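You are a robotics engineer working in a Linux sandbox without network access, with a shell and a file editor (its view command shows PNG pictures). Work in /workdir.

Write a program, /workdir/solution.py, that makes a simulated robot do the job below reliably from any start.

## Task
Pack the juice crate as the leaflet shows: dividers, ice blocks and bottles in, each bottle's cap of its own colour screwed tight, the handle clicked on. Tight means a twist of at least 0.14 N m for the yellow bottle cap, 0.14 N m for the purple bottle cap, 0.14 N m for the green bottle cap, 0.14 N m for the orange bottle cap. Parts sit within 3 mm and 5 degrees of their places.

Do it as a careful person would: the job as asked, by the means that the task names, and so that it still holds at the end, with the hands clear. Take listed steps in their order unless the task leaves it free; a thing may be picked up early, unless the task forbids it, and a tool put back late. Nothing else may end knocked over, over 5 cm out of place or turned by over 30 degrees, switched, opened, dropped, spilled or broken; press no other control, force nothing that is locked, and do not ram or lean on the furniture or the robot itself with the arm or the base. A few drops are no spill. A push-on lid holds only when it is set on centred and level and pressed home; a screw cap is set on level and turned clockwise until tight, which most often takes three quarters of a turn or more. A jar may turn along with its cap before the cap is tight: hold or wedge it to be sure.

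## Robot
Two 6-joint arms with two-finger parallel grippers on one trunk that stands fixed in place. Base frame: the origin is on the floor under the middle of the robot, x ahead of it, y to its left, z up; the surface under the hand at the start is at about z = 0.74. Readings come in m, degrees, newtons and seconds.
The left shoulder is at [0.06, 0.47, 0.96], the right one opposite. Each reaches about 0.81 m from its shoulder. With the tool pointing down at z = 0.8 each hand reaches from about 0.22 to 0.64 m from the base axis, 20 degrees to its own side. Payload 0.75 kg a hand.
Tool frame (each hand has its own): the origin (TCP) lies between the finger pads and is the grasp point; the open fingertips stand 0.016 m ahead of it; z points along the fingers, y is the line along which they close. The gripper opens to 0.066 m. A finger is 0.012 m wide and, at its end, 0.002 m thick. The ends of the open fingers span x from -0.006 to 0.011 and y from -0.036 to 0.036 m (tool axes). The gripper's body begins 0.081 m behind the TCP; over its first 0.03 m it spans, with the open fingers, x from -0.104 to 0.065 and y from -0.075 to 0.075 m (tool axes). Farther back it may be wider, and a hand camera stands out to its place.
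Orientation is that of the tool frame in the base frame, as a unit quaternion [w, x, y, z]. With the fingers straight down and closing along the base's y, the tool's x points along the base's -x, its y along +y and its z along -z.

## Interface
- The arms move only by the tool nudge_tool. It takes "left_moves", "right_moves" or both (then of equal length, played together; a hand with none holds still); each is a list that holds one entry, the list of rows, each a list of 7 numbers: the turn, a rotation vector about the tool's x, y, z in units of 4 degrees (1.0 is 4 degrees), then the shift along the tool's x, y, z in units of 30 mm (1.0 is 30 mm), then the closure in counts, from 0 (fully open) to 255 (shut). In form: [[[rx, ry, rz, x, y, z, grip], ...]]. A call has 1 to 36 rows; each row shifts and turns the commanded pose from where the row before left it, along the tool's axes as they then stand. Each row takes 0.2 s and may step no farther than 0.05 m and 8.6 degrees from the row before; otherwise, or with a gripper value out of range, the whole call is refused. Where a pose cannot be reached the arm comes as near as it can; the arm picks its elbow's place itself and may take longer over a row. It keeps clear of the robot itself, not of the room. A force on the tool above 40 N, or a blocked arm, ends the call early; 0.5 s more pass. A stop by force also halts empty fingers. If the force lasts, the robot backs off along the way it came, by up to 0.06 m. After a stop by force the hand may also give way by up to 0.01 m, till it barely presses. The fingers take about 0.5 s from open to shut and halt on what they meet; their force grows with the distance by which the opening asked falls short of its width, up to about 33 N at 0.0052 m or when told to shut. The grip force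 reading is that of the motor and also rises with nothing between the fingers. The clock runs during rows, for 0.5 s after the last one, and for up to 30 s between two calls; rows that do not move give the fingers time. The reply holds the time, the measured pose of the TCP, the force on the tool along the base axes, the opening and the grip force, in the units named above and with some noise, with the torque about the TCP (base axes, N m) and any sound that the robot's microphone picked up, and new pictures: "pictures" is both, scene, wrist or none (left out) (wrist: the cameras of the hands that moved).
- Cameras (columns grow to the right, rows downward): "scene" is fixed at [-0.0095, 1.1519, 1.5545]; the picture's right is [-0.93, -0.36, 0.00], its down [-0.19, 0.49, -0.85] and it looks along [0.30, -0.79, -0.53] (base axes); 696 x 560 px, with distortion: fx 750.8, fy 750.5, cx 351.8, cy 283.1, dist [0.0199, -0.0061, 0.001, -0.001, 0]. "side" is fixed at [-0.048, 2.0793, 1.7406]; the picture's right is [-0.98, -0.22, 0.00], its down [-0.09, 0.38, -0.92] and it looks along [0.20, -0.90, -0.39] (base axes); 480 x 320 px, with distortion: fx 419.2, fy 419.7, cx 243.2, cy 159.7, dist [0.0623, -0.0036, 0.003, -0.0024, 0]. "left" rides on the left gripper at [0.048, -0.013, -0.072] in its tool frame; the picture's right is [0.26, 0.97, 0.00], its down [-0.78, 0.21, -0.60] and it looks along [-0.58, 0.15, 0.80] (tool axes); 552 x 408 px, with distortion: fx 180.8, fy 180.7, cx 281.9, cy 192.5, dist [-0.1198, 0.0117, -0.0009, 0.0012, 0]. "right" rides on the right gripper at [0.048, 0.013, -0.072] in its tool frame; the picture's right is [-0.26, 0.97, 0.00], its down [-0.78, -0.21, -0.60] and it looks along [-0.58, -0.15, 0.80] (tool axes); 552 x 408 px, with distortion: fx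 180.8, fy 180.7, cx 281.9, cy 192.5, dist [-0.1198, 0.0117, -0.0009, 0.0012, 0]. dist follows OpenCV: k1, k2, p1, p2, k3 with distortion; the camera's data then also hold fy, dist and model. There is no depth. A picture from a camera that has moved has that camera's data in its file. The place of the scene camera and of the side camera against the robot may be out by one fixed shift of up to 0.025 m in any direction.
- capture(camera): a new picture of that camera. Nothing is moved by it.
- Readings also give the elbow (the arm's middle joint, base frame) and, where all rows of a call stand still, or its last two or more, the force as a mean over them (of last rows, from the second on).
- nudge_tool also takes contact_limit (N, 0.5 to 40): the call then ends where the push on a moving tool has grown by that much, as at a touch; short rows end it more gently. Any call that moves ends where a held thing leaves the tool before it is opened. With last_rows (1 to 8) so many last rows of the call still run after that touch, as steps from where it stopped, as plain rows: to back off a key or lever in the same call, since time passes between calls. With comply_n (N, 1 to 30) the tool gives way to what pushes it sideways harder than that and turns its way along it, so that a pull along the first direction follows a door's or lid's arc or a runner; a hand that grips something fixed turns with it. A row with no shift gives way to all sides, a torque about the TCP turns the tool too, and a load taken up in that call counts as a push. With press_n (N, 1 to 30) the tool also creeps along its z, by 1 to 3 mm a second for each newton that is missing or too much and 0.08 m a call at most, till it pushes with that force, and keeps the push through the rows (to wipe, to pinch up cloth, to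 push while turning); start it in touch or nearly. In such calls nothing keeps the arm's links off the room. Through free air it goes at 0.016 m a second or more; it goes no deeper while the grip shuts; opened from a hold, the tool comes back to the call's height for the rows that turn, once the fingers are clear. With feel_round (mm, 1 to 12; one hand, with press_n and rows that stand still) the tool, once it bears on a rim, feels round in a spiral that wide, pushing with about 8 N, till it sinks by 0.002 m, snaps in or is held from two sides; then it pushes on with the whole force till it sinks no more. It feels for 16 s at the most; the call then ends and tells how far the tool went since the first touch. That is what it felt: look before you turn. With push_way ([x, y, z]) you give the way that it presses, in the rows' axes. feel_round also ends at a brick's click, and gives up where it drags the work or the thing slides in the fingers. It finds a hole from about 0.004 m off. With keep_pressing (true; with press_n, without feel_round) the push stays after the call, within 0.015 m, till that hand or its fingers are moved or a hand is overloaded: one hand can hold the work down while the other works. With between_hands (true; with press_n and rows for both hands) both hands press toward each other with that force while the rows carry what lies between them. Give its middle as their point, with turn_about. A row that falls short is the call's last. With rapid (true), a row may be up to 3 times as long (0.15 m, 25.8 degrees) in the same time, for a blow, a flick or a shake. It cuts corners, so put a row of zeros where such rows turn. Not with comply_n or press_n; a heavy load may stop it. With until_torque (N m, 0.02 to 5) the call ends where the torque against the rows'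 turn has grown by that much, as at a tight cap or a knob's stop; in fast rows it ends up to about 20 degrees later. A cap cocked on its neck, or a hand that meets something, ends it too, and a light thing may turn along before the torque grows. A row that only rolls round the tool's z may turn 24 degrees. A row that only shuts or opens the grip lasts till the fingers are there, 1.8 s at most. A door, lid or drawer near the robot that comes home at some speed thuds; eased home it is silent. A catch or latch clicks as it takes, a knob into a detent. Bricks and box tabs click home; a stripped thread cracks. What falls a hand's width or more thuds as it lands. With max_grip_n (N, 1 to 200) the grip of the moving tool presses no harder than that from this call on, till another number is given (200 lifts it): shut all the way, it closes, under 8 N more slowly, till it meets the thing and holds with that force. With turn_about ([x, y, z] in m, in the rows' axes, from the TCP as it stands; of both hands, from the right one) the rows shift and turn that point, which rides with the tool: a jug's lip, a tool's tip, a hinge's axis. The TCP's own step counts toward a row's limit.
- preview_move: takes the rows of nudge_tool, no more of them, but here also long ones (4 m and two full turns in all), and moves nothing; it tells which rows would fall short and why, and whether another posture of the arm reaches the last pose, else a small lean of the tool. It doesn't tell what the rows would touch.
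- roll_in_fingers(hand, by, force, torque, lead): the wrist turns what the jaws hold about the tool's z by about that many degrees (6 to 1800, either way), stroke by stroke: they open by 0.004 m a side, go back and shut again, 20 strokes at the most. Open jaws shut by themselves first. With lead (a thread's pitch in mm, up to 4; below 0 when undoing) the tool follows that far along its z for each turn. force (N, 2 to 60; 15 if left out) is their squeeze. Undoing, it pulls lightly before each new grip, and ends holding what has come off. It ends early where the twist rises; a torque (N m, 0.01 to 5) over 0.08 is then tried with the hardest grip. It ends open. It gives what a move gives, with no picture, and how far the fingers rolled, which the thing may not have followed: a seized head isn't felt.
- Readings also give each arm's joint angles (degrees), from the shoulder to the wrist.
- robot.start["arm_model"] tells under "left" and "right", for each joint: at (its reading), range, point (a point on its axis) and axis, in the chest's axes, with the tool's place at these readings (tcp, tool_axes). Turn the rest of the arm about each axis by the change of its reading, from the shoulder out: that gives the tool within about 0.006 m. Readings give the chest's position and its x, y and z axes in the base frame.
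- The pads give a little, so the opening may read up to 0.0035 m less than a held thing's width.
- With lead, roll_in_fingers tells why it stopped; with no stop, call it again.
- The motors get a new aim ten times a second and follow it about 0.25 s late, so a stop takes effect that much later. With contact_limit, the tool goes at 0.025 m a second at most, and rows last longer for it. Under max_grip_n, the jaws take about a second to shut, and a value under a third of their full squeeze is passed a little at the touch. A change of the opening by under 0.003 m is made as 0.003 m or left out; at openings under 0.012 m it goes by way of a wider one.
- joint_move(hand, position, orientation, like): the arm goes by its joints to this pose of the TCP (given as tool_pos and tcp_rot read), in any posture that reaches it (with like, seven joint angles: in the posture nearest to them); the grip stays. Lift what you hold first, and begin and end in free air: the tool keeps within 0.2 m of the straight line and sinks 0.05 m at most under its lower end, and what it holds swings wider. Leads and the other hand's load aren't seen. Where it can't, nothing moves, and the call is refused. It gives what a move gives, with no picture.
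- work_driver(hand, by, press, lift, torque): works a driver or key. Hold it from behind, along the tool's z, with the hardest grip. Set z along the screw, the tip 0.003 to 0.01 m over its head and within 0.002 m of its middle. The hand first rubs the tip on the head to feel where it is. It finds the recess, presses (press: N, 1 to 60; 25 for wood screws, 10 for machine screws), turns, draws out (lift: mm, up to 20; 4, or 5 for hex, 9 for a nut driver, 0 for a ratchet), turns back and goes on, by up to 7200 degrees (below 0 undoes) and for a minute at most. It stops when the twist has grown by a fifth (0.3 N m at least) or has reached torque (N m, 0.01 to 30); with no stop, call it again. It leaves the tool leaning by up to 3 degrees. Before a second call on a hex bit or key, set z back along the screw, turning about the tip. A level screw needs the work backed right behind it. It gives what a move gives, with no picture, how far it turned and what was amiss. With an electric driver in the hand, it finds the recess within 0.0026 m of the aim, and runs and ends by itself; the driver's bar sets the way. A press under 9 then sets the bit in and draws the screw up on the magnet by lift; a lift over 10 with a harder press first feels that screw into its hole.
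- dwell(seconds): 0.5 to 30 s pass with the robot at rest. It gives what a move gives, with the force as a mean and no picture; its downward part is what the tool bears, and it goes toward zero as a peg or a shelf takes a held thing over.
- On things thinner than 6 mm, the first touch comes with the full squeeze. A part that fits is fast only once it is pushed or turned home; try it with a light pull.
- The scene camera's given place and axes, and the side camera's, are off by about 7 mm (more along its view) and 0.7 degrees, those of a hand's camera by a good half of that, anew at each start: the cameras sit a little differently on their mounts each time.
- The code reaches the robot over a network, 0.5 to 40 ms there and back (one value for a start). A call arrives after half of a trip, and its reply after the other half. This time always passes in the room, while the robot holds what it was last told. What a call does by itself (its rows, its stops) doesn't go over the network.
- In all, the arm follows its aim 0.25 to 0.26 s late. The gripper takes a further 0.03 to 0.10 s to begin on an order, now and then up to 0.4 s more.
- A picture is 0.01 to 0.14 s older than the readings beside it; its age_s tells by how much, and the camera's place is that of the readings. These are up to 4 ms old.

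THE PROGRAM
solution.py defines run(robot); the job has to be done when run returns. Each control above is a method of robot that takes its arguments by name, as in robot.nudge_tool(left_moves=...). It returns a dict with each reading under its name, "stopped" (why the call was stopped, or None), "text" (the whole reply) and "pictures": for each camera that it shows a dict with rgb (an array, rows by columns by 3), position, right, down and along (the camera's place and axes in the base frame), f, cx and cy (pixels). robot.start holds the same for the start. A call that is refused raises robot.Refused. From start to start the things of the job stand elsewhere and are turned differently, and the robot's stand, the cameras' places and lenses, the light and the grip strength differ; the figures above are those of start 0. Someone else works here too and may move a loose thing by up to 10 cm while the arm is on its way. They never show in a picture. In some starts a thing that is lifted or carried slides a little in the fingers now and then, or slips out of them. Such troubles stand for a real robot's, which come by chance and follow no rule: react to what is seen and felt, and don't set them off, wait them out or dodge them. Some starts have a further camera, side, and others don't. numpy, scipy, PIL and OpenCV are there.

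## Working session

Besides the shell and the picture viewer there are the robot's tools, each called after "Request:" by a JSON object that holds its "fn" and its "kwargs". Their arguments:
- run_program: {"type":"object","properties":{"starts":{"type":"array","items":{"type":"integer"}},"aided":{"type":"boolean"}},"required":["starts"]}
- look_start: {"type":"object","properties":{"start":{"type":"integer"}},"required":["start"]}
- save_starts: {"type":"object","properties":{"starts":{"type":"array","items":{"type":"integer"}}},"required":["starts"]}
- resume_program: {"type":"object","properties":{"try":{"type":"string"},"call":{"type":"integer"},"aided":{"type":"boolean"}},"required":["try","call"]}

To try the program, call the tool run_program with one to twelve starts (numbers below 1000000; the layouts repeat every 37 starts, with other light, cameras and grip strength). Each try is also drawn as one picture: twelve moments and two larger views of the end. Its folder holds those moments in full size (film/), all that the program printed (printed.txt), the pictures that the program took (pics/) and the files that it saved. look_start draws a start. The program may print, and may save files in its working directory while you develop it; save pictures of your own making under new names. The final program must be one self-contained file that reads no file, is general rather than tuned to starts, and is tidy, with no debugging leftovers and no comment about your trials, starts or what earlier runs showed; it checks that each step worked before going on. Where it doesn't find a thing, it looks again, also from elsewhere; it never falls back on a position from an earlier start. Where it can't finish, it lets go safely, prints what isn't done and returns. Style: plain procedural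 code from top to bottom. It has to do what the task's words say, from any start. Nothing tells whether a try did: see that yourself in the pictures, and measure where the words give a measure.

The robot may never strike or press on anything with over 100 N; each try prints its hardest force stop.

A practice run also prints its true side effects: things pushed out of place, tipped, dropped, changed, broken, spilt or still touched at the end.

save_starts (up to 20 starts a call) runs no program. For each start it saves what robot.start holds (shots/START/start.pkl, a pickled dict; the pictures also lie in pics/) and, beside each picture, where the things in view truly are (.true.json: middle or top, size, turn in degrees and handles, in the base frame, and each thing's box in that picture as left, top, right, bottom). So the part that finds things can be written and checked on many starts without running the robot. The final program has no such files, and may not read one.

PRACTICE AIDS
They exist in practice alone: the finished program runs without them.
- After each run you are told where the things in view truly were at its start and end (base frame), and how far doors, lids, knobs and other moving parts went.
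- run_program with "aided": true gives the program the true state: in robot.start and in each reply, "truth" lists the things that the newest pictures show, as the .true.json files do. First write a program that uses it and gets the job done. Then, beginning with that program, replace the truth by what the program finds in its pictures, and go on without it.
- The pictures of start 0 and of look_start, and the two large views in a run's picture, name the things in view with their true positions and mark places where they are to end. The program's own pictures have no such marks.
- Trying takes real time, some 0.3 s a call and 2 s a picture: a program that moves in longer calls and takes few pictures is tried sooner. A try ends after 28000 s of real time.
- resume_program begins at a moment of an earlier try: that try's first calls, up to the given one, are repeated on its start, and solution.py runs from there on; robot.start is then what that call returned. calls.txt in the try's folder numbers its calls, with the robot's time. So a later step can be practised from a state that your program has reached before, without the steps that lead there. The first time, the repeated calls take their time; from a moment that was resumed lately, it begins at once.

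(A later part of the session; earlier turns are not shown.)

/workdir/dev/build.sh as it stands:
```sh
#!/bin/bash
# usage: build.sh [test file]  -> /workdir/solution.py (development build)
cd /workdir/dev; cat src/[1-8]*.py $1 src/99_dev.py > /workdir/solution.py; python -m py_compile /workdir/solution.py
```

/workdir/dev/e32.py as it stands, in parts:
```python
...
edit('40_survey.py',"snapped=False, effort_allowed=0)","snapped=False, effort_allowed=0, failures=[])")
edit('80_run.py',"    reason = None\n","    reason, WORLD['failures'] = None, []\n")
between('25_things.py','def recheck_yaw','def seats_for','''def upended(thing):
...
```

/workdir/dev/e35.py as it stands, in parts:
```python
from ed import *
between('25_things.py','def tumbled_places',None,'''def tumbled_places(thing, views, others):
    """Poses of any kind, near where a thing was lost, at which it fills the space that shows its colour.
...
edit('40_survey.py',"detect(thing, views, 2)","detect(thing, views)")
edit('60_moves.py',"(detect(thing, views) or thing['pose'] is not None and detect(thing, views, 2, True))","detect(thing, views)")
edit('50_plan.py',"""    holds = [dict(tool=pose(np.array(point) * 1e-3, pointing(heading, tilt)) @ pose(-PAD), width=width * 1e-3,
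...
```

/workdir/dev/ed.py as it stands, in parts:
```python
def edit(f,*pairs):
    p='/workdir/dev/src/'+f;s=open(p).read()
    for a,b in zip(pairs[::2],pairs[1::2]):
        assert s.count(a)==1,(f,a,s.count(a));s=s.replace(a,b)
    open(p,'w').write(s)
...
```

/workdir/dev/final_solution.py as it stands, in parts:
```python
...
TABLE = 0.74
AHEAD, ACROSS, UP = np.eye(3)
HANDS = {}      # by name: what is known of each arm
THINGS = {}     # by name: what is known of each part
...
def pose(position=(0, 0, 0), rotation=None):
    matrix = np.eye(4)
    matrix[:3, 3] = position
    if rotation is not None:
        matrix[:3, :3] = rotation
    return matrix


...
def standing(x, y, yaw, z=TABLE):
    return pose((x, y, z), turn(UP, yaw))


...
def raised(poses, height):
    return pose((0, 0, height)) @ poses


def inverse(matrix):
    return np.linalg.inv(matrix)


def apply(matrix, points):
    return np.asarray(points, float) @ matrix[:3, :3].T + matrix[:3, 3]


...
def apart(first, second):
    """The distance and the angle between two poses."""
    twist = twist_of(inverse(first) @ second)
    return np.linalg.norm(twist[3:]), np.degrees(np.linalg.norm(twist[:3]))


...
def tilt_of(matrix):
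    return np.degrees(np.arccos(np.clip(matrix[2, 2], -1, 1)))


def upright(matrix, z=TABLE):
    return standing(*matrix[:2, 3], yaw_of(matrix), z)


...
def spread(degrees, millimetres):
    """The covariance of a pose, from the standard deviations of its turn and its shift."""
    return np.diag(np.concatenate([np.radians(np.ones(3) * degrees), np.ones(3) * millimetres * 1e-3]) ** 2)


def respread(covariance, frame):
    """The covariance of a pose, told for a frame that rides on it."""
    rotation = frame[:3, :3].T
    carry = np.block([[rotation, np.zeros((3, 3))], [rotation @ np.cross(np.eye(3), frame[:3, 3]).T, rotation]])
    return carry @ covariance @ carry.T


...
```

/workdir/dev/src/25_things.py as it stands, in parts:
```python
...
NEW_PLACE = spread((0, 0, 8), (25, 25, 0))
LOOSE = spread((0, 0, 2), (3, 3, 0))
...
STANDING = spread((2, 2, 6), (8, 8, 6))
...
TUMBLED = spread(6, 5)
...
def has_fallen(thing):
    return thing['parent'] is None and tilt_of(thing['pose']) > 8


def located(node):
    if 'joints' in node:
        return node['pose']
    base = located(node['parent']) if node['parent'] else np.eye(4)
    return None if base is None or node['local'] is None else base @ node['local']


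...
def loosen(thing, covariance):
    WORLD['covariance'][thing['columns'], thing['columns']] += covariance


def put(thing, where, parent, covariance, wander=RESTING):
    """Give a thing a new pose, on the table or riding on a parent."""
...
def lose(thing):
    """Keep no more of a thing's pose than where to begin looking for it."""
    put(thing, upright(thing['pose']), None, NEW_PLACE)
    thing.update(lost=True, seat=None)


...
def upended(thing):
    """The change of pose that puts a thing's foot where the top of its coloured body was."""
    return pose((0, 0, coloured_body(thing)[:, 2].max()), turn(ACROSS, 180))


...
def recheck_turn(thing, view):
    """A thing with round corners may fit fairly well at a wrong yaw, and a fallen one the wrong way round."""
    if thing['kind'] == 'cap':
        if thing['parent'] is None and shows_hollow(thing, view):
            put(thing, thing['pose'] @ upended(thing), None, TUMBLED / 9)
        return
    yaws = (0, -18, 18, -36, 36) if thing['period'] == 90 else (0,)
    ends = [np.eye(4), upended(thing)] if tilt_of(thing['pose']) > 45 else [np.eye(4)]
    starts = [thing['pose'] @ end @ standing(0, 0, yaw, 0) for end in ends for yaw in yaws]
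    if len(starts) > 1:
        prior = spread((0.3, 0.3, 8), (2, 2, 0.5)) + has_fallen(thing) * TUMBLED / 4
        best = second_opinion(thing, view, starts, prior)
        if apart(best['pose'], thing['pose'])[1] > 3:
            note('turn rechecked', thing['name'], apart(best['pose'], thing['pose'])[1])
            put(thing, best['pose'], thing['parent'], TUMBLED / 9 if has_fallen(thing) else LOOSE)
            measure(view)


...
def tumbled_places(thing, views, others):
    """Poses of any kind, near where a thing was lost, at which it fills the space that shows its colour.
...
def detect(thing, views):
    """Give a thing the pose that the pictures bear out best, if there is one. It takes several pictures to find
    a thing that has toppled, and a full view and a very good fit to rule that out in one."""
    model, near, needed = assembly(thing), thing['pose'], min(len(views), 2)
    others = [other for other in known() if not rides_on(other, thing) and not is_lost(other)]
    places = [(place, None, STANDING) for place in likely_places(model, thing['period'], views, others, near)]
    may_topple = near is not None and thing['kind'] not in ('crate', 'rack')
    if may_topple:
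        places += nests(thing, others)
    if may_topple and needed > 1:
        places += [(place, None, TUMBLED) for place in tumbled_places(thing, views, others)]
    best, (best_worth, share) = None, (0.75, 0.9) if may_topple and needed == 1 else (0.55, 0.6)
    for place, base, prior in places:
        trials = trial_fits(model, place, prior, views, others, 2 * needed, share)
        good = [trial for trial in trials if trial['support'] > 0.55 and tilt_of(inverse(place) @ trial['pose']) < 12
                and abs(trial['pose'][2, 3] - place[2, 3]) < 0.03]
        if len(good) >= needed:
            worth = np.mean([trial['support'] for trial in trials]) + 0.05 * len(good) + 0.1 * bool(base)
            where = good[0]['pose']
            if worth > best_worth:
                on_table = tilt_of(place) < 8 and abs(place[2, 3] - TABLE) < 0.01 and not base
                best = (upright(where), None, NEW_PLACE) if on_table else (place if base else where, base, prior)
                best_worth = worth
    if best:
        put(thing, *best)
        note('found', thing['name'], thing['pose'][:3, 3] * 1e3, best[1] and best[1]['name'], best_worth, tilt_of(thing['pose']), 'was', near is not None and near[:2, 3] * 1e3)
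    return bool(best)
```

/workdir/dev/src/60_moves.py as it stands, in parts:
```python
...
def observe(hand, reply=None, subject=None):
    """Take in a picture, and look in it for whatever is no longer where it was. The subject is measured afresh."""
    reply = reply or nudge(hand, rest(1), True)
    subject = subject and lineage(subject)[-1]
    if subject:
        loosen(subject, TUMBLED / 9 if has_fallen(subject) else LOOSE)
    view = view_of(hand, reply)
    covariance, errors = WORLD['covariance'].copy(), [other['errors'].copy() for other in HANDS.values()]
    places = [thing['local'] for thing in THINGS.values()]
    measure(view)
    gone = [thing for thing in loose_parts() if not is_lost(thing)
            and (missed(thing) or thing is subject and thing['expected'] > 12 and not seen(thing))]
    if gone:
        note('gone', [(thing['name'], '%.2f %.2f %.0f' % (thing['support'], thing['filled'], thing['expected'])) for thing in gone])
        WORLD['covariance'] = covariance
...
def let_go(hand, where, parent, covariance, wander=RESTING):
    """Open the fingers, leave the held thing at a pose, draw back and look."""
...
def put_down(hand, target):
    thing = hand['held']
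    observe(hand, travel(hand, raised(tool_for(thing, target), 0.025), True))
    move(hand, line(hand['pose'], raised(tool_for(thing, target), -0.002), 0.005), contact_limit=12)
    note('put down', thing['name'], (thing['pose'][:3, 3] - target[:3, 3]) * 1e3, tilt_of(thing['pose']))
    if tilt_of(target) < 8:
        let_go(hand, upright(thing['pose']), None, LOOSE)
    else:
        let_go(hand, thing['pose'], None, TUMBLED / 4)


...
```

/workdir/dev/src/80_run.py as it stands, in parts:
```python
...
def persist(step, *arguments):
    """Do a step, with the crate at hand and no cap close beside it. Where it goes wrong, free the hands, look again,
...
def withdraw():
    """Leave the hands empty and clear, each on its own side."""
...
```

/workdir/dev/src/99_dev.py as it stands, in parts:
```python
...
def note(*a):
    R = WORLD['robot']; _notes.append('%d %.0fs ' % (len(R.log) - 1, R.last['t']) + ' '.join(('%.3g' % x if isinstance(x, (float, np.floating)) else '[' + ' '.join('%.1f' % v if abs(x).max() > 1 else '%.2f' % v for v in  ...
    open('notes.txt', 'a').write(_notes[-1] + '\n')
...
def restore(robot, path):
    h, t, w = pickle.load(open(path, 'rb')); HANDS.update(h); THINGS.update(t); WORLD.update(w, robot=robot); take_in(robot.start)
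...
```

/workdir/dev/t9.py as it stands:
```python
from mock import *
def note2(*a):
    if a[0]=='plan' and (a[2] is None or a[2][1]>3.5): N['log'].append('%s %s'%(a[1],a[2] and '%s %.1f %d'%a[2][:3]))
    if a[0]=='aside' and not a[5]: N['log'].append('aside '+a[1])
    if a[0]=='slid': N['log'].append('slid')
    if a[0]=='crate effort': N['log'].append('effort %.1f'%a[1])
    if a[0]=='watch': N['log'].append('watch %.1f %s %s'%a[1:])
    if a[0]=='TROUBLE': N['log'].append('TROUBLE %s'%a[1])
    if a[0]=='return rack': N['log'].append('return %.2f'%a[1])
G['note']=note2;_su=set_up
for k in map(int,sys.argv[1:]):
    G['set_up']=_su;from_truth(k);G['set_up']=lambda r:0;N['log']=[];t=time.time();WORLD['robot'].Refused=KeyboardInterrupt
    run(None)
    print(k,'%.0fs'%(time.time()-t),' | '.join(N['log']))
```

```bash
cd /workdir/dev; cat src/99_dev.py; cat src/70_job.py
```

```text
# ---- development harness
import pickle, time, traceback, os
np.set_printoptions(precision=2, suppress=True, linewidth=220)
class Logged:
    def __init__(s, robot):
        s.robot = robot; s.Refused = robot.Refused; s.start = robot.start; s.log = [('start', {}, s.strip(robot.start), None)]; s.last = robot.start; s.t0 = time.time()
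    def strip(s, r):
        r = dict(r)
        if r.get('pictures'): r['pictures'] = {k: dict(p, rgb=cv2.imencode('.png', p['rgb'])[1]) for k, p in r['pictures'].items() if k in ('left', 'right')}
        return r
    def __getattr__(s, name):
        def call(**kw):
            state = snapshot()
            r = getattr(s.robot, name)(**kw); s.last = r
            s.log.append((name, kw, s.strip(r), state)); return r
        return call
def snapshot():
    return dict(hands={n: {k: np.copy(h[k]) for k in ('pose', 'errors', 'mount', 'tint', 'lead', 'joints', 'load') if k in h} for n, h in HANDS.items()},
                things={n: dict(pose=t['pose'], parent=t['parent'] and t['parent']['name'], support=t['support'], expected=t['expected'], lost=t['lost']) for n, t in THINGS.items()})
_notes = []
def note(*a):
    R = WORLD['robot']; _notes.append('%d %.0fs ' % (len(R.log) - 1, R.last['t']) + ' '.join(('%.3g' % x if isinstance(x, (float, np.floating)) else '[' + ' '.join('%.1f' % v if abs(x).max() > 1 else '%.2f' % v for v in x) + ']' if isinstance(x, np.ndarray) else str(x)) for x in a))
    open('notes.txt', 'a').write(_notes[-1] + '\n')
def force_of(hand): return np.array(WORLD['robot'].last[hand['name'] + '_force'])
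def note_matches(view, matches): view['matches'] = matches
def checkpoint(name):
    pickle.dump((HANDS, THINGS, {k: v for k, v in WORLD.items() if k != 'robot'}), open('state_%s.pkl' % name, 'wb'))
def restore(robot, path):
    h, t, w = pickle.load(open(path, 'rb')); HANDS.update(h); THINGS.update(t); WORLD.update(w, robot=robot); take_in(robot.start)
_follows = []; _follow = follow
def follow(hand, tools, picture=False, pause=0, touching=False, **options):
    before, lead = hand['joints'].copy(), hand['lead'].copy(); goals = arm_joints(hand, np.array(tools)); start = arm_joints(hand, hand['pose'])
    r = _follow(hand, tools, picture, pause, touching, **options)
    _follows.append(dict(hand=hand['name'], start=start, lead=lead, goals=goals, end=arm_joints(hand, hand['pose']), err=hand['pose'][:3, 3] - tools[-1][:3, 3], stopped=r['stopped'], touching=touching, limit=options.get('contact_limit'), load=hand['load'], call=len(WORLD['robot'].log) - 1))
    return r
_run = run
def run(robot):
    R = Logged(robot)
    try: _run(R)
    except Exception: print(traceback.format_exc()[-1500:])
    R.log.append(('end', {}, {}, snapshot()))
    print('calls', len(R.log), 'wall %.0f' % (time.time() - R.t0))
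    pickle.dump(_follows, open('follows.pkl', 'wb'))
    pickle.dump(R.log, open('log.pkl', 'wb'))


# ---------------------------------------------------------------- the job

# For each kind, in millimetres: the height over its seat at which it enters, how well it is to be lined up there, and
# how far over and beside its seat it may seem to rest. Last, after how many misses the other hand comes to watch.
FITS = dict(short=(58, 1.2, 3, 2, 3), long=(58, 1.2, 3, 2, 3), slot=(15.5, 1.2, 4, 3, 3), ice=(58, 2, 3.5, 1.5, 1),
            bottle=(58, 2, 3.5, 3.5, 1), cap=(8.6, 1.2, 3, 1.5, 3), handle=(14, 1.2, 7, 4, 0))


def crate_effort(where):
    """How awkward the work is with the crate at a pose. It is easiest close by, with a long side to the robot."""
    tools = np.array([[where @ pose((x, y, 0.155), pointing(heading, 0)) for heading in range(0, 360, 90)]
                      for x, y in CELLS.values()])
    screwing = np.min([effort(hand, tools).min(1) for hand in HANDS.values()], 0).sum()
    return (screwing + 60 * max(where[0, 3] - 0.35, 0) + (abs(where[1, 3] - 0.01) / 0.015) ** 2
            + min(abs(wrap(yaw_of(where) - 82, 180)) / 18, 1.7) ** 2)


def crate_places(xs, ys, turns):
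    """Those poses for the crate that are well on the table."""
    corners = lattice((-93, 93), (-65, 65), [0])
    places = [standing(x, y, yaw_of(THINGS['crate']['pose']) + change) for x, y, change in product(xs, ys, turns)]
    return [place for place in places if apply(place, corners)[:, 0].min() > WORLD['edge'] + 0.005]


def is_close(thing, where):
    """Whether a thing lies within a hand's room of the crate at a pose."""
    return gap_to(dict(THINGS['crate'], pose=where), apply(thing['pose'], outline(thing))) < 0.042


def draw_crate_off(crate):
    """Draw the crate off low things that lie too close to it to be taken, and set them aside."""
    hemmed = [thing for thing in obstacles(crate) if can_set_aside(thing) and not is_lost(thing)
              and top_of(thing) < TABLE + 0.06 and is_close(thing, crate['pose']) and not aside_plan(thing, ())]
    if not hemmed:
        return
    x, y = crate['pose'][:2, 3]
    places = crate_places(np.arange(0.27, max(x + 0.02, 0.47), 0.025), y + np.linspace(-0.2, 0.2, 17), (-30, 0, 30))
    targets = [place for place in places if not any(is_close(thing, place) for thing in hemmed)]
    costs = [np.dot(apart(target, crate['pose']), (30, 0.05)) for target in targets]
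    note('HEMMED', [thing['name'] for thing in hemmed])
    slide(crate, crate, targets, costs, [thing['name'] for thing in hemmed])
    for thing in hemmed:
        set_aside(thing)


def bring_crate_near(crate):
    """Draw the crate to where both hands can work on it from above."""
    if crate_effort(crate['pose']) < WORLD['effort_allowed']:
        return
    targets = crate_places(np.arange(0.29, 0.45, 0.015), np.linspace(-0.035, 0.055, 7), range(-120, 121, 15))
    costs = [5 * crate_effort(target) + apart(target, crate['pose'])[1] / 20 for target in targets]
    slide(crate, crate, targets, costs)
    WORLD['effort_allowed'] = min(crate_effort(crate['pose']), 12) + 4
    note('crate effort', crate_effort(crate['pose']), WORLD['edge'], crate['pose'][:2, 3] * 1e3, yaw_of(crate['pose']))


def bring_rack_near():
    """Draw the rack nearer, by one of its dividers, if another is out of reach."""
    rack = THINGS['rack']
    search(rack)
    dividers = [thing for thing in THINGS.values() if thing['parent'] is rack]
    shifts = np.arange(-0.105, 0.106, 0.015)
    targets = [rack['pose'] @ pose((0, shift, 0)) for shift in shifts]
    costs = 30 * np.abs(shifts) + 2 * (np.abs(shifts) > 0.001)
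    for divider in dividers:
        seats = [THINGS['crate']['pose'] @ seat for seat in seats_for(divider)]
        plans = [best_plan(divider, seats, start=target @ divider['local']) for target in targets]
        costs += [plan['cost'] if plan else np.inf for plan in plans]
    if np.isfinite(costs.min()) and abs(shifts[costs.argmin()]) > 0.001:
        way = np.sign(shifts[costs.argmin()])
        nearest = max(dividers, key=lambda divider: way * divider['local'][1, 3])
        slide(rack, nearest, targets, np.where(shifts * way > 0.001, costs, np.inf))


def return_rack(rack):
    """Push the empty rack back to its place with both fingertips."""
    for _ in range(5):
        if rack['home'] is None:
            return
        search(rack)
        shift = (inverse(rack['pose']) @ rack['home'])[1, 3]
        if abs(shift) < 0.025:
            return
        way = np.sign(shift)
        tool = pose((0, -way * 0.0623, 0.009), pointing(way * 90, 20)) @ pose((0.0015, 0, -FINGERTIP))
        start, end = (rack['pose'] @ pose((0, offset, 0)) @ tool for offset in (-way * 0.008, shift - way * 0.005))
        hand = min(HANDS.values(), key=lambda hand: np.linalg.norm(hand['shoulder'] - start[:3, 3]))
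        blockers = crowding(apply(start, hand_points(OPENING))[None], obstacles(rack))[1][0]
        note('return rack', shift, [b['name'] for b in blockers])
        if blockers:
            set_aside(blockers[0], [zone(start)])
            continue
        clear_the_way(hand)
        hand['opening'] = OPENING
        observe(hand, travel(hand, raised(start, 0.03), True))
        move(hand, within_reach(hand, line(hand['pose'], start, 0.008) + line(start, end, 0.008)), contact_limit=20)
        pushed = (inverse(rack['pose']) @ hand['pose'] @ inverse(tool))[1, 3]
        put(rack, rack['pose'] @ pose((0, way * max(way * pushed, 0), 0)), None, LOOSE * 4)
        observe(hand, move(hand, line(hand['pose'], raised(start, 0.05), 0.015), True))
    raise Trouble('the rack is not back in its place')


def plan_for(thing, base, seats):
    """A plan for bringing a thing to one of its seats on a base, after clearing what stands in the way."""
    fetched = False
    for _ in range(8):
        search(thing)
        search(base)
        if has_fallen(thing):
            set_aside(thing)
            continue
        plan = best_plan(thing, [base['pose'] @ seat for seat in seats])
        note('plan', thing['name'], plan and (plan['hand']['name'], round(plan['cost'], 1), round(180 - tilt_of(plan['hold']['tool'])), [b['name'] for b in plan['blockers']]))
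        if plan and plan['blockers']:
            set_aside(plan['blockers'][0], zones_of(thing, plan))
        elif can_set_aside(thing) and not fetched and (plan is None or plan['cost'] > 5):
            set_aside(thing)
            fetched = True
        elif plan:
            return plan['hand'], plan['hold'], inverse(base['pose']) @ plan['target']
        else:
            break
    raise Trouble('there is no way to bring the %s to its place' % thing['name'])


def misfit(thing, where):
    """How far, at most, the foot of a thing lies beside its place at a pose."""
    foot = thing['shape']['points'][thing['shape']['points'][:, 2] < 0.004]
    return np.linalg.norm((apply(thing['pose'], foot) - apply(where, foot))[:, :2], axis=1).max()


def offset(thing, base, seat):
    """How a thing lies against its seat: the turn in degrees and the shift."""
    twist = twist_of(inverse(base['pose'] @ seat) @ thing['pose'])
    return np.r_[np.degrees(twist[:3]), twist[3:]]


def line_up(hand, base, seat, height, tolerance):
    """Hold a thing at a height over its seat, till a picture shows it there."""
    thing = hand['held']
    for attempt in range(6):
        if is_lost(base):
            raise Trouble('the %s is not where it was' % base['name'])
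        target = base['pose'] @ seat
        goal = raised(tool_for(thing, target), height)
        note('line up', misfit(thing, target) * 1e3, offset(thing, base, seat) * ([1] * 3 + [1e3] * 3), thing['support'], base['support'])
        if attempt and misfit(thing, target) < tolerance * (1 + attempt / 5):
            return
        if misfit(thing, target) > 0.004:
            move(hand, line(hand['pose'], raised(goal, max(hand['pose'][2, 3] - goal[2, 3], 0)), 0.01))
        for _ in range(5):
            move(hand, line(hand['pose'], goal, 0.012))
            if misfit(thing, target) < tolerance * 0.8 and abs(goal[2, 3] - hand['pose'][2, 3]) < 0.002:
                break
        observe_held(hand)
    raise Trouble('the %s does not come into line' % thing['name'])


def lower_in(hand, base, seat):
    """Lower a thing into its seat. Where it catches, lift it and aim anew, in the end with the other hand watching."""
    thing, height = hand['held'], np.inf
    entry, tolerance, short, play = np.array(FITS['slot' if base['kind'] == 'rack' else thing['kind']][:4]) * 1e-3
    for attempt in range(9):
        outside = height > entry - 0.004
        if outside and attempt >= FITS[thing['kind']][4] and not other_hand(hand)['watching']:
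            post_watch(hand, raised(base['pose'] @ seat, entry + 0.006))
            observe_held(hand)
        if outside:
            line_up(hand, base, seat, entry + 0.006, tolerance)
        goal = tool_for(thing, base['pose'] @ seat)
        first = raised(goal, entry - 0.006 if outside else height + 0.003)
        tools = line(hand['pose'], first, 0.002) + line(first, raised(goal, -0.007), 0.005)
        reply = move(hand, tools, True, touching=True, contact_limit=6 if outside else 8 + 2 * attempt)
        loosen(lineage(base)[-1], LOOSE / 4)
        observe_held(hand, reply)
        height = offset(thing, base, seat)[5]
        note('lowered', offset(thing, base, seat) * ([1] * 3 + [1e3] * 3), force_of(hand), bool(reply['stopped']), thing['support'])
        if height < short and (attempt > 4 or np.linalg.norm(offset(thing, base, seat)[3:5]) < play):
            return
    raise Trouble('the %s does not go in' % thing['name'])


def bring_over(thing, base, seats):
    """Pick a thing up and carry it over one of its seats."""
    hand, hold, seat = plan_for(thing, base, seats)
    take(hand, thing, hold)
    target = base['pose'] @ seat
    observe(hand, travel(hand, raised(tool_for(thing, target), headroom(thing, target)), True), base)
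    if apart(target, base['pose'] @ seat)[0] > 0.02:
        raise Trouble('the %s is not where it was' % base['name'])
    return hand, seat


def hold_from_above(thing):
    """The hand that comes most easily straight down round a thing in the crate, and its hold."""
    holds = [dict(hold, tool=hold['tool'] @ pose((PAD[0], 0, 0.001))) for hold in holds_of(thing)
             if tilt_of(hold['tool']) > 179 and hold['cost'] == 0]
    tools = thing['pose'] @ np.array([hold['tool'] for hold in holds])
    crowded = hand_cost(tools, holds, 0.009, obstacles(thing))[0]
    costs = {name: effort(hand, tools) + crowded + (arm_joints(hand, tools)[:, 5] / 60) ** 2
             for name, hand in HANDS.items()}
    name = min(costs, key=lambda name: costs[name].min())
    if not np.isfinite(costs[name].min()):
        raise Trouble('the %s is out of reach' % thing['name'])
    return HANDS[name], holds[costs[name].argmin()]


def square_up(thing, part, seat):
    """Shift and turn a thing in its cell, by a part of it, till it stands square in the middle."""
    crate = THINGS['crate']
    for attempt in range(6):
        distance, angle = apart(crate['pose'] @ seat, thing['pose'])
        note('square', thing['name'], offset(thing, crate, seat) * ([1] * 3 + [1e3] * 3), thing['support'])
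        if distance < 0.0014 + 0.00025 * attempt and angle < 2.2 + 0.4 * attempt:
            return
        hand, hold = hold_from_above(part)
        reach_for(hand, part, hold)
        set_grip(hand, 0)
        goal = crate['pose'] @ seat @ inverse(thing['pose']) @ hand['pose']
        move(hand, line(hand['pose'], goal))
        settle(hand, goal, 0.001, 1)
        set_grip(hand, min(hand['width'] + 0.018, OPENING))
        put(thing, crate['pose'] @ seat, crate, IN_CELL)
        observe(hand, draw_back(hand, part), part)
    raise Trouble('the %s does not stand square' % thing['name'])


def is_on(thing, seat):
    """Whether a thing is down on a seat in the crate, but for the play that it has there."""
    crate, play = THINGS['crate'], 1 if 'slot' in thing else 2
    distance, angle = apart(crate['pose'] @ seat, thing['pose'])
    return thing['parent'] is crate and not missed(thing) and distance < 0.0025 * play and angle < 4.5 * play


def put_in(thing):
    crate = THINGS['crate']
    if thing['parent'] is THINGS['rack']:
        bring_rack_near()
    hand, seat = bring_over(thing, crate, seats_for(thing))
    lower_in(hand, crate, seat)
    move(hand, [hand['pose']])
    if 'slot' in thing:
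        let_go(hand, crate['pose'] @ seat, crate, spread((0.3, 0.5, 0.2), (0.4, 0.3, 1)), RESTING / 4)
    else:
        where = crate['pose'] @ upright(inverse(crate['pose']) @ thing['pose'], FLOOR)
        let_go(hand, where, crate, IN_CELL)
    note('PACKED', thing['name'], offset(thing, crate, seat) * ([1] * 3 + [1e3] * 3), thing['support'], thing['expected'])


def pack(thing):
    """Put a divider, an ice block or a bottle into the crate, unless it is there already."""
    if thing['parent'] is not THINGS['crate'] or not any(is_on(thing, seat) for seat in seats_for(thing)):
        put_in(thing)
    seats = [seat for seat in seats_for(thing) if is_on(thing, seat)]
    if not seats:
        raise Trouble('the %s is not in its place' % thing['name'])
    if thing['kind'] == 'ice':
        square_up(thing, thing, seats[0])
    thing['seat'] = seats[0]


# ---------------------------------------------------------------- the caps

PITCH, TWIST = 3, 0.19


def set_cap_on(cap, bottle):
    """Set a cap level on the neck of its bottle."""
    hand, seat = bring_over(cap, bottle, [standing(0, 0, yaw, CAP_SET_ON) for yaw in range(0, 360, 30)])
    lower_in(hand, bottle, seat)
    move(hand, [hand['pose']])
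    let_go(hand, bottle['pose'] @ seat, bottle, spread((2, 2, 0), (0.5, 0.5, 0.8)))
    note('SET ON', offset(cap, bottle, seat) * ([1] * 3 + [1e3] * 3), cap['support'])


def screw_tight(cap, bottle):
    """Turn a cap in short spells, as the hand strays over a long one. It is tight when it has come down its thread
    and the wrist has twice in a row felt the twist asked for."""
    stops = 0
    for _ in range(10):
        hand, hold = hold_from_above(cap)
        reach_for(hand, cap, hold)
        wrist = hand['joints'][5]
        reply = roll(hand, by=270, torque=TWIST, lead=PITCH)
        rolled = reply.get('fingers rolled', 0)
        note('rolled', rolled, reply.get('strokes'), reply['stopped'], reply.get('heard'), (hand['pose'][:3, 3] - cap['pose'][:3, 3]) * 1e3, wrist, hand['joints'][5], hand['width'])
        height = max(cap['local'][2, 3] - rolled / 360 * PITCH * 1e-3, CAP_HOME)
        put(cap, bottle['pose'] @ pose((0, 0, height)), bottle, spread((1.5, 1.5, 0), (0.3, 0.3, 2)))
        loosen(bottle, spread((0, 0, 5), (1.5, 1.5, 0)))
        for thing in known():
            if thing['kind'] in ('ice', 'bottle'):
                loosen(thing, spread((0, 0, 0.5), (0.4, 0.4, 0)))
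        rise(hand, HOVER)
        observe(hand, nudge(hand, [np.r_[UP * np.radians(wrist - hand['joints'][5]), 0, 0, 0]] + rest(1), True), cap)
        note('SCREWED', twist_of(cap['local']) * ([57.3] * 3 + [1e3] * 3), cap['support'])
        stops = 0 if 'torque' not in (reply['stopped'] or '') else stops + 1 if rolled < 50 else 1
        if stops > 1 and cap['local'][2, 3] < CAP_HOME + 0.0025:
            cap['seat'] = pose((0, 0, CAP_HOME))
            return
    raise Trouble('the %s is not tight' % cap['name'])


def close_bottle(colour):
    """A bottle turns along with its cap till it wedges in its cell. Turning it back takes next to no twist."""
    cap, bottle = THINGS[colour + ' cap'], THINGS[colour + ' bottle']
    if cap['parent'] is not bottle:
        set_cap_on(cap, bottle)
    if cap['seat'] is None:
        screw_tight(cap, bottle)
    square_up(bottle, cap, bottle['seat'])


def check_bottle(colour):
    """A bottle that wedges in its cell shifts its neighbours, so each is measured once more from close by."""
    cap, bottle = THINGS[colour + ' cap'], THINGS[colour + ' bottle']
    hand, hold = hold_from_above(cap)
    clear_the_way(hand)
    hand['opening'] = OPENING
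    reply = travel(hand, raised(cap['pose'] @ hold['tool'], HOVER), True)
    loosen(bottle, IN_CELL)
    observe(hand, reply, cap)
    if not seen(cap):
        raise Trouble('the %s cannot be made out' % cap['name'])
    square_up(bottle, cap, bottle['seat'])


# ---------------------------------------------------------------- the handle

PUSH = 29


def press_home(handle):
    """Press on the middle of the handle with shut fingertips, till it is heard to snap."""
    hand, hold = hold_from_above(handle)
    tool = pose((0, 0, 0.128), hold['tool'][:3, :3]) @ pose((-PAD[0], 0, -FINGERTIP))
    clear_the_way(hand)
    hand['opening'] = 0
    for _ in range(3):
        observe(hand, travel(hand, raised(handle['pose'] @ tool, 0.025), True))
        settle(hand, raised(handle['pose'] @ tool, 0.004), 0.002)
        nudge(hand, rest(15), press_n=PUSH)
        note('pressed', force_of(hand), WORLD['snapped'], twist_of(inverse(handle['pose'] @ tool) @ hand['pose'])[3:] * 1e3)
        loosen(handle, spread((0.5, 0.5, 0), (0, 0, 2)))
        observe(hand, rise(hand, 2 * HOVER, True))
        note('HANDLE', WORLD['snapped'], handle['local'][2, 3] * 1e3, handle['support'], hand['pose'][2, 3])
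        if WORLD['snapped']:
            return
    raise Trouble('the handle has not clicked on')


def click_on(handle):
    """Set the handle on its pegs and press it home."""
    crate = THINGS['crate']
    hand, seat = bring_over(handle, crate, seats_for(handle))
    WORLD['snapped'] = False
    lower_in(hand, crate, seat)
    move(hand, [hand['pose']])
    let_go(hand, crate['pose'] @ seat, crate, spread((0.5, 0.5, 0.2), (0.3, 0.3, 3)))
    note('SET', WORLD['snapped'], offset(handle, crate, seat) * ([1] * 3 + [1e3] * 3), handle['support'])
    if missed(handle):
        lose(handle)
        raise Trouble('the handle has not stayed on its pegs')
    press_home(handle)
```

```bash
cd /workdir/dev; cp -r src src_bak6; cat ed.py; python - <<'E'
from ed import *
edit('25_things.py',
'''def located(node):''',
'''def grounded(thing, where):
    """The nearest pose in which a thing rests flat on the table: on its foot, its head or a side."""
    axis, points = where[:3, np.abs(where[2, :3]).argmax()], thing['shape']['points']
    pivot = pose(apply(where, (0, 0, 0) if tilt_of(where) < 45 else points.mean(0)))
    tipping = Rotation.align_vectors([UP * np.sign(axis[2])], [axis])[0].as_matrix()
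    flat = pivot @ pose(rotation=tipping) @ inverse(pivot) @ where
    return raised(flat, TABLE - apply(flat, points)[:, 2].min())


def is_flat(thing, where):
    distance, angle = apart(where, grounded(thing, where))
    return distance < 0.003 and angle < 3


def level(covariance, where):
    """A covariance about the axes of the table, told for a thing at a pose."""
    return respread(covariance, pose(rotation=where[:3, :3]))


def looseness(thing):
    """How a loose thing may have shifted and turned. Only one that leans on something may have tipped."""
    return level(LOOSE, thing['pose']) if is_flat(thing, thing['pose']) or not has_fallen(thing) else TUMBLED / 9


def located(node):''',
'''            put(thing, thing['pose'] @ upended(thing), None, TUMBLED / 9)
        return
    yaws = (0, -18, 18, -36, 36) if thing['period'] == 90 else (0,)
''',
'''            put(thing, thing['pose'] @ upended(thing), None, looseness(thing))
        return
    leaning = has_fallen(thing) and not is_flat(thing, thing['pose'])
    yaws = (0, -18, 18, -36, 36) if thing['period'] == 90 and (leaning or not has_fallen(thing)) else (0,)
''',
'''        prior = spread((0.3, 0.3, 8), (2, 2, 0.5)) + has_fallen(thing) * TUMBLED / 4
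''',
'''        prior = level(spread((0.3, 0.3, 8), (2, 2, 0.5)), thing['pose']) + leaning * TUMBLED / 4
''',
'''            put(thing, best['pose'], thing['parent'], TUMBLED / 9 if has_fallen(thing) else LOOSE)
''',
'''            put(thing, best['pose'], thing['parent'], looseness(thing))
''',
'''        places += [(place, None, TUMBLED) for place in tumbled_places(thing, views, others)]
''',
'''        tumbled = tumbled_places(thing, views, others)
        flat = [grounded(thing, place) for place in (tumbled[0], tumbled[-1])]
        places += [(place, None, level(STANDING, place)) for place in flat]
        places += [(place, None, TUMBLED) for place in tumbled]
''',
'''            worth = np.mean([trial['support'] for trial in trials]) + 0.05 * len(good) + 0.1 * bool(base)
            where = good[0]['pose']
            if worth > best_worth:
                on_table = tilt_of(place) < 8 and abs(place[2, 3] - TABLE) < 0.01 and not base
                best = (upright(where), None, NEW_PLACE) if on_table else (place if base else where, base, prior)
                best_worth = worth
''',
'''            worth = (np.mean([trial['support'] for trial in trials]) + 0.05 * len(good) + 0.1 * bool(base)
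                     - 0.1 * (prior is TUMBLED))
            where = place if base else good[0]['pose']
            if not base and prior is not TUMBLED:
                where = grounded(thing, where)
                prior = level(NEW_PLACE, where)
            if worth > best_worth:
                best, best_worth = (where, base, prior), worth
''')
edit('60_moves.py',
'''        loosen(subject, TUMBLED / 9 if has_fallen(subject) else LOOSE)
''','''        loosen(subject, looseness(subject))
''',
'''    if tilt_of(target) < 8:
        let_go(hand, upright(thing['pose']), None, LOOSE)
    else:
        let_go(hand, thing['pose'], None, TUMBLED / 4)
''','''    where = grounded(thing, thing['pose'])
    let_go(hand, where, None, level(LOOSE, where))
''')
edit('80_run.py','for attempt in range(6):','for attempt in range(9):')
E
grep -n "subject = subject" -A3 src/60_moves.py
```

```text
def edit(f,*pairs):
    p='/workdir/dev/src/'+f;s=open(p).read()
    for a,b in zip(pairs[::2],pairs[1::2]):
        assert s.count(a)==1,(f,a,s.count(a));s=s.replace(a,b)
    open(p,'w').write(s)
def between(f,a,b,new):
    p='/workdir/dev/src/'+f;s=open(p).read();i=s.index(a);j=s.index(b,i) if b else len(s)
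    open(p,'w').write(s[:i]+new+s[j:])
12:    subject = subject and lineage(subject)[-1]
13-    if subject:
14-        loosen(subject, looseness(subject))
15-    view = view_of(hand, reply)
```

```bash
cd /workdir/dev; python - <<'E'
from ed import *
edit('25_things.py','''        places += [(place, None, level(STANDING, place)) for place in flat]
''','''        places += [(place, None, level(STANDING, place)) for place in flat if tilt_of(place) < 135]
''')
E
cat > test_r2.py <<'E'

def run(robot):
    restore(robot, '/workdir/runs/031_start28/state_94.pkl')
    ice = THINGS['first ice block']
    put(ice, standing(0.466, 0.182, 0), None, LOOSE); lose(ice)
    HANDS['left'].update(opening=0, held=None, load=0)
    try:
        persist(pack, ice); persist(pack, THINGS['second ice block'])
    except Exception: note('STOP', traceback.format_exc()[-1500:])
    withdraw()
E
./build.sh test_r2.py; for k in 0 5 28; do python t9.py $k 2>&1 | tail -2; done; cat t35.py | head -30
```

```text
0 14s aside yellow cap | slid | effort 0.2 | watch 5.2 [358.76 164.93 914.9 ] [ 0.21 -0.79 -0.57] | watch 5.6 [296.85 202.5  932.11] [ 0.21 -0.79 -0.57] | watch 5.6 [300.75  96.03 932.11] [-0.   -0.82 -0.57] | watch 7.9 [324.82  78.05 932.11] [ 0.21 -0.79 -0.57] | watch 4.7 [ 413.88 -127.34  910.18] [-0.64  0.64 -0.42]
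5 16s aside first ice block | aside yellow cap | aside orange cap | slid | effort 0.2 | watch 6.6 [352.86  23.71 896.18] [-0.78 -0.45 -0.42] | watch 4.6 [389.82  45.8  896.18] [-0.64 -0.64 -0.42] | watch 5.7 [277.65 194.59 932.11] [ 0.21 -0.79 -0.57] | watch 5.6 [353.4  136.56 896.18] [-0.78 -0.45 -0.42] | watch 4.8 [ 385.24 -105.95  910.18] [-0.78  0.45 -0.42]
28 16s aside first ice block | aside yellow cap | aside orange cap | slid | effort 0.5 | watch 4.9 [361.39 161.41 914.9 ] [ 0.21 -0.79 -0.57] | watch 5.3 [308.58 179.94 914.9 ] [ 0.21 -0.79 -0.57] | purple bottle right 3.8 45 | watch 5.0 [384.55  64.02 932.11] [-0.58 -0.58 -0.57] | watch 6.6 [352.75  82.03 932.11] [-0.   -0.82 -0.57] | watch 4.5 [ 410.12 -125.9   910.18] [-0.64  0.64 -0.42]
from mock import *
# a cap lies upside down, or on its rim, when its turn comes
def note2(*a):
    if a[0] in('HEMMED','TROUBLE'): N['log'].append('%s %s'%a[:2])
    if a[0]=='aside' and N.get('on'): N['log'].append('aside %s %s %.1f %s'%(a[1],a[2],a[3],a[5]))
    if a[0]=='STEP' and a[1]=='screw the green cap tight':
        rng=N['rng'];cap=THINGS['green cap'];N['on']=1;N['t']=time.time()
        for _ in range(200):
            p=np.array((rng.uniform(.25,.56),rng.uniform(-.45,.45),TABLE))
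            if p[0]>WORLD['edge']+.03 and min(gap_to(t,p[None]) for t in obstacles(cap))>.03 and gap_to(THINGS['crate'],p[None])>.045 and np.linalg.norm(p-THINGS['crate']['pose'][:3,3])>.1: break
        P=standing(*p[:2],rng.uniform(0,360));put(cap,P@upended(cap) if N['w_']=='f' else P@pose((0,0,.0196),turn(ACROSS,90))@standing(0,0,rng.uniform(0,360),0),None,LOOSE);N['log'].append('PUT %s'%np.round(p[:2],2))
    if a[0]=='STEP' and a[1]=='screw the yellow cap tight': N['log'].append('took %.0fs'%(time.time()-N['t']));N['on']=0;raise SystemExit
G['note']=note2;_su=set_up
for a in sys.argv[1:]:
    k,w,seed=a.split(',');k=int(k);N.update(rng=np.random.default_rng(int(seed)),w_=w,on=0)
    G['set_up']=_su;from_truth(k);G['set_up']=lambda r:0;N['log']=[];WORLD['robot'].Refused=KeyboardInterrupt
    try: run(None)
    except SystemExit: pass
    print(a,' | '.join(N['log']))
```

Request:
{"fn": "resume_program", "kwargs": {"try": "031_start28", "call": 143}}

```text
start 28: the program ran to its end; ended at 426 s after 45 calls; force stops 0; side effects: none; picture: runs/032_start28/film.png
truly, at the start (base frame, m): juice crate middle [0.509, 0.019, 0.78], turned -93.0 degrees; short divider middle [0.545, 0.292, 0.775], turned -75.0 degrees; short divider middle [0.586, 0.303, 0.775], turned -75.0 degrees; long divider middle [0.626, 0.313, 0.775], turned -75.0 degrees; ice block middle [0.307, 0.076, 0.792], turned -5.0 degrees; ice block middle [0.466, 0.223, 0.792], turned -108.0 degrees; lemon juice bottle middle [0.413, -0.34, 0.8], turned 58.0 degrees; beetroot juice bottle middle [0.627, -0.031, 0.8], turned -101.0 degrees; apple juice bottle middle [0.504, -0.394, 0.8], turned -149.0 degrees; carrot juice bottle middle [0.351, -0.206, 0.8],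 turned -7.0 degrees; yellow bottle cap middle [0.39, -0.11, 0.748], turned -35.0 degrees; purple bottle cap middle [0.485, -0.186, 0.748], turned 77.0 degrees; green bottle cap middle [0.341, 0.275, 0.748], turned 172.0 degrees; orange bottle cap middle [0.371, 0.151, 0.748], turned -152.0 degrees; carrying handle middle [0.445, 0.462, 0.804], turned 36.0 degrees; divider rack middle [0.586, 0.303, 0.751], turned -75.0 degrees
truly, at the end (base frame, m): juice crate middle [0.344, 0.012, 0.78], turned -92.0 degrees; short divider middle [0.453, 0.121, 0.769], turned -37.0 degrees; short divider middle [0.584, 0.306, 0.775], turned -75.0 degrees; long divider middle [0.625, 0.313, 0.775], turned -75.0 degrees; ice block middle [0.373, 0.011, 0.8], turned -3.0 degrees; ice block middle [0.315, 0.014, 0.8], turned 177.0 degrees; lemon juice bottle middle [0.413, -0.34, 0.8], turned 58.0 degrees; beetroot juice bottle middle [0.627, -0.031, 0.8], turned -101.0 degrees; apple juice bottle middle [0.504, -0.394, 0.8], turned -149.0 degrees; carrot juice bottle middle [0.351, -0.206, 0.8], turned -7.0 degrees; yellow bottle cap middle [0.467, -0.094, 0.748], turned -46.0 degrees; purple bottle cap middle [0.485, -0.186, 0.748], turned 77.0 degrees; green bottle cap middle [0.341, 0.275, 0.748], turned 172.0 degrees; orange bottle cap middle [0.335, 0.504, 0.748], turned -153.0 degrees; carrying handle middle [0.445, 0.462, 0.804], turned 36.0 degrees; divider rack middle [0.585, 0.302, 0.751], turned -75.0 degrees
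calls 47 wall 86
```

```bash
cd /workdir/runs/032_start28; cat notes.txt | cut -c1-200; sed -n '1,3p;38,42p;140,147p' calls.txt; wc -l calls.txt
```

```text
1 327s found first ice block [473.4 221.8 740.0] None 0.965 0 was [466.0 182.0]
1 327s plan first ice block ('left', np.float64(0.1), 0, [])
2 334s reach first ice block left support 0.996 54.5 off 0.247 0.141
5 338s down [-1.2 0.5 1.3]
9 342s grip 46.5 [0.28 0.55 0.60]
10 344s lifted 0.93 43 [0.10 -0.04 -0.07 0.14 0.92 0.82]
11 349s line up 1.99 [0.1 0.0 0.3 -0.1 -1.9 88.1] 0.965 0.776
13 351s line up 1.54 [0.1 0.0 -0.3 -0.9 -1.1 65.0] 0.979 0.774
14 356s lowered [-0.5 0.5 0.0 -2.9 -1.9 1.3] [-0.5 1.5 -1.5] True 0.929
15 358s lowered [-0.3 0.4 0.3 -2.0 -1.6 1.2] [1.3 -1.4 1.6] True 0.945
16 361s lowered [-0.3 0.5 -0.5 -2.8 -1.4 1.1] [0.0 -0.8 1.8] True 0.94
17 364s lowered [-0.2 -0.1 0.0 -1.4 1.0 1.0] [-0.3 0.5 1.8] True 0.892
18 367s lowered [-0.2 -0.1 0.2 1.2 -1.0 1.0] [1.3 -1.1 3.1] True 0.891
19 370s lowered [-0.5 0.1 -0.3 0.4 -1.0 1.3] [-0.7 1.4 -0.2] True 0.905
22 374s PACKED first ice block [-0.14 -0.03 -0.84 0.10 -0.88 0.68] 0.918 51.6
22 374s square first ice block [-0.14 -0.03 -0.84 0.10 -0.88 0.68] 0.918
22 374s plan second ice block ('left', np.float64(0.4), 10, [])
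23 379s reach second ice block left support 0.914 53.8 off 0.826 0.0633
26 383s down [0.93 0.74 -0.81]
27 385s grip 46.5 [0.88 0.70 -0.60]
28 386s lifted 0.961 53.1 [0.4 -0.2 -0.0 1.3 0.8 0.1]
29 392s line up 4.98 [-0.2 0.1 0.1 -3.9 -3.1 115.5] 0.834 0.87
34 398s line up 1.02 [0.4 -0.2 0.3 -0.2 0.9 62.6] 0.805 0.867
35 403s lowered [0.2 1.1 -0.2 -1.8 1.4 1.2] [-0.70 0.90 -0.80] True 0.828
36 405s lowered [0.8 0.9 0.0 -1.7 4.2 1.1] [-2.0 2.6 -1.1] True 0.844
37 408s lowered [0.1 0.9 -0.1 -1.4 -0.9 0.9] [0.3 1.1 0.4] True 0.773
38 411s lowered [0.5 0.7 0.2 -3.4 1.6 0.7] [1.0 -1.4 2.1] True 0.835
39 414s lowered [-0.09 0.72 -0.09 -0.57 -0.46 0.68] [-3.1 2.1 12.8] False 0.843
42 418s PACKED second ice block [0.04 0.20 -0.33 0.62 -0.62 0.66] 0.967 62
42 418s square second ice block [0.04 0.20 -0.33 0.62 -0.62 0.66] 0.967
1 1.8 s nudge_tool
2 3.3 s nudge_tool
3 6.7 s nudge_tool
38 103.8 s nudge_tool
39 107.6 s nudge_tool
40 108.7 s nudge_tool
41 111.5 s nudge_tool
42 113.0 s nudge_tool
140 316.3 s nudge_tool
141 317.6 s nudge_tool
142 319.0 s nudge_tool
143 321.1 s nudge_tool
144 327.4 s nudge_tool
145 333.9 s nudge_tool
146 335.2 s nudge_tool
147 337.3 s nudge_tool
188 calls.txt
```

View /workdir/runs/032_start28/film.png

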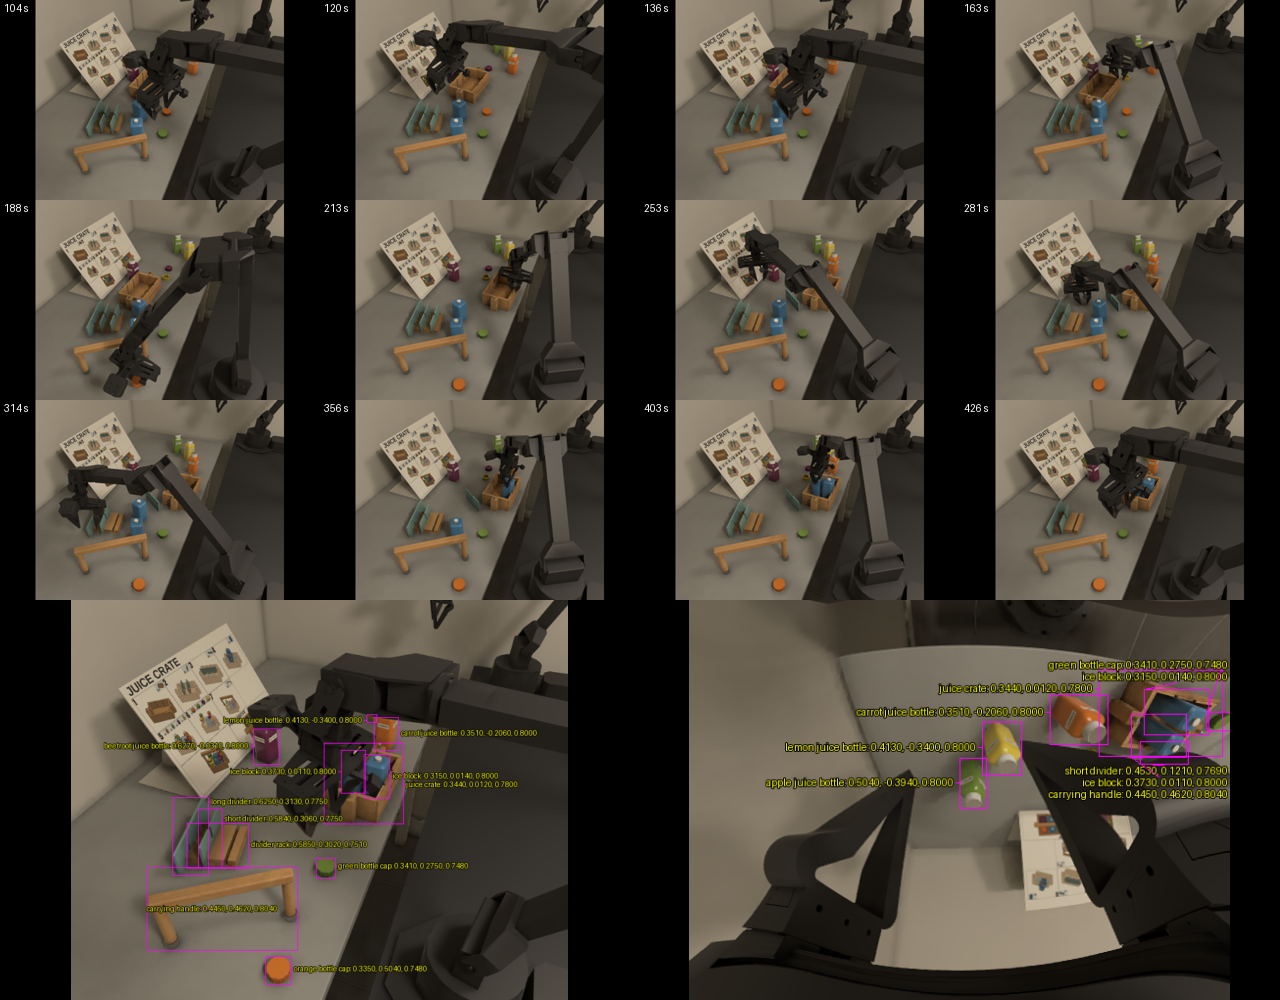

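```bash
cd /workdir/dev; ./build.sh test_fall.py; cat sm.sh
```

```text
#!/bin/bash
# summary of a batch: sm.sh 015
for d in /workdir/runs/$1*; do echo "== $(basename $d) $(grep -c lowered $d/notes.txt) lowerings"; grep -E "SLID|TROUBLE|gone|was \[|SLIPPED|rechecked|watch|HANDLE|return rack${2:+|$2}" $d/notes.txt | cut -c1-130 | head -${3:-30}; done
```

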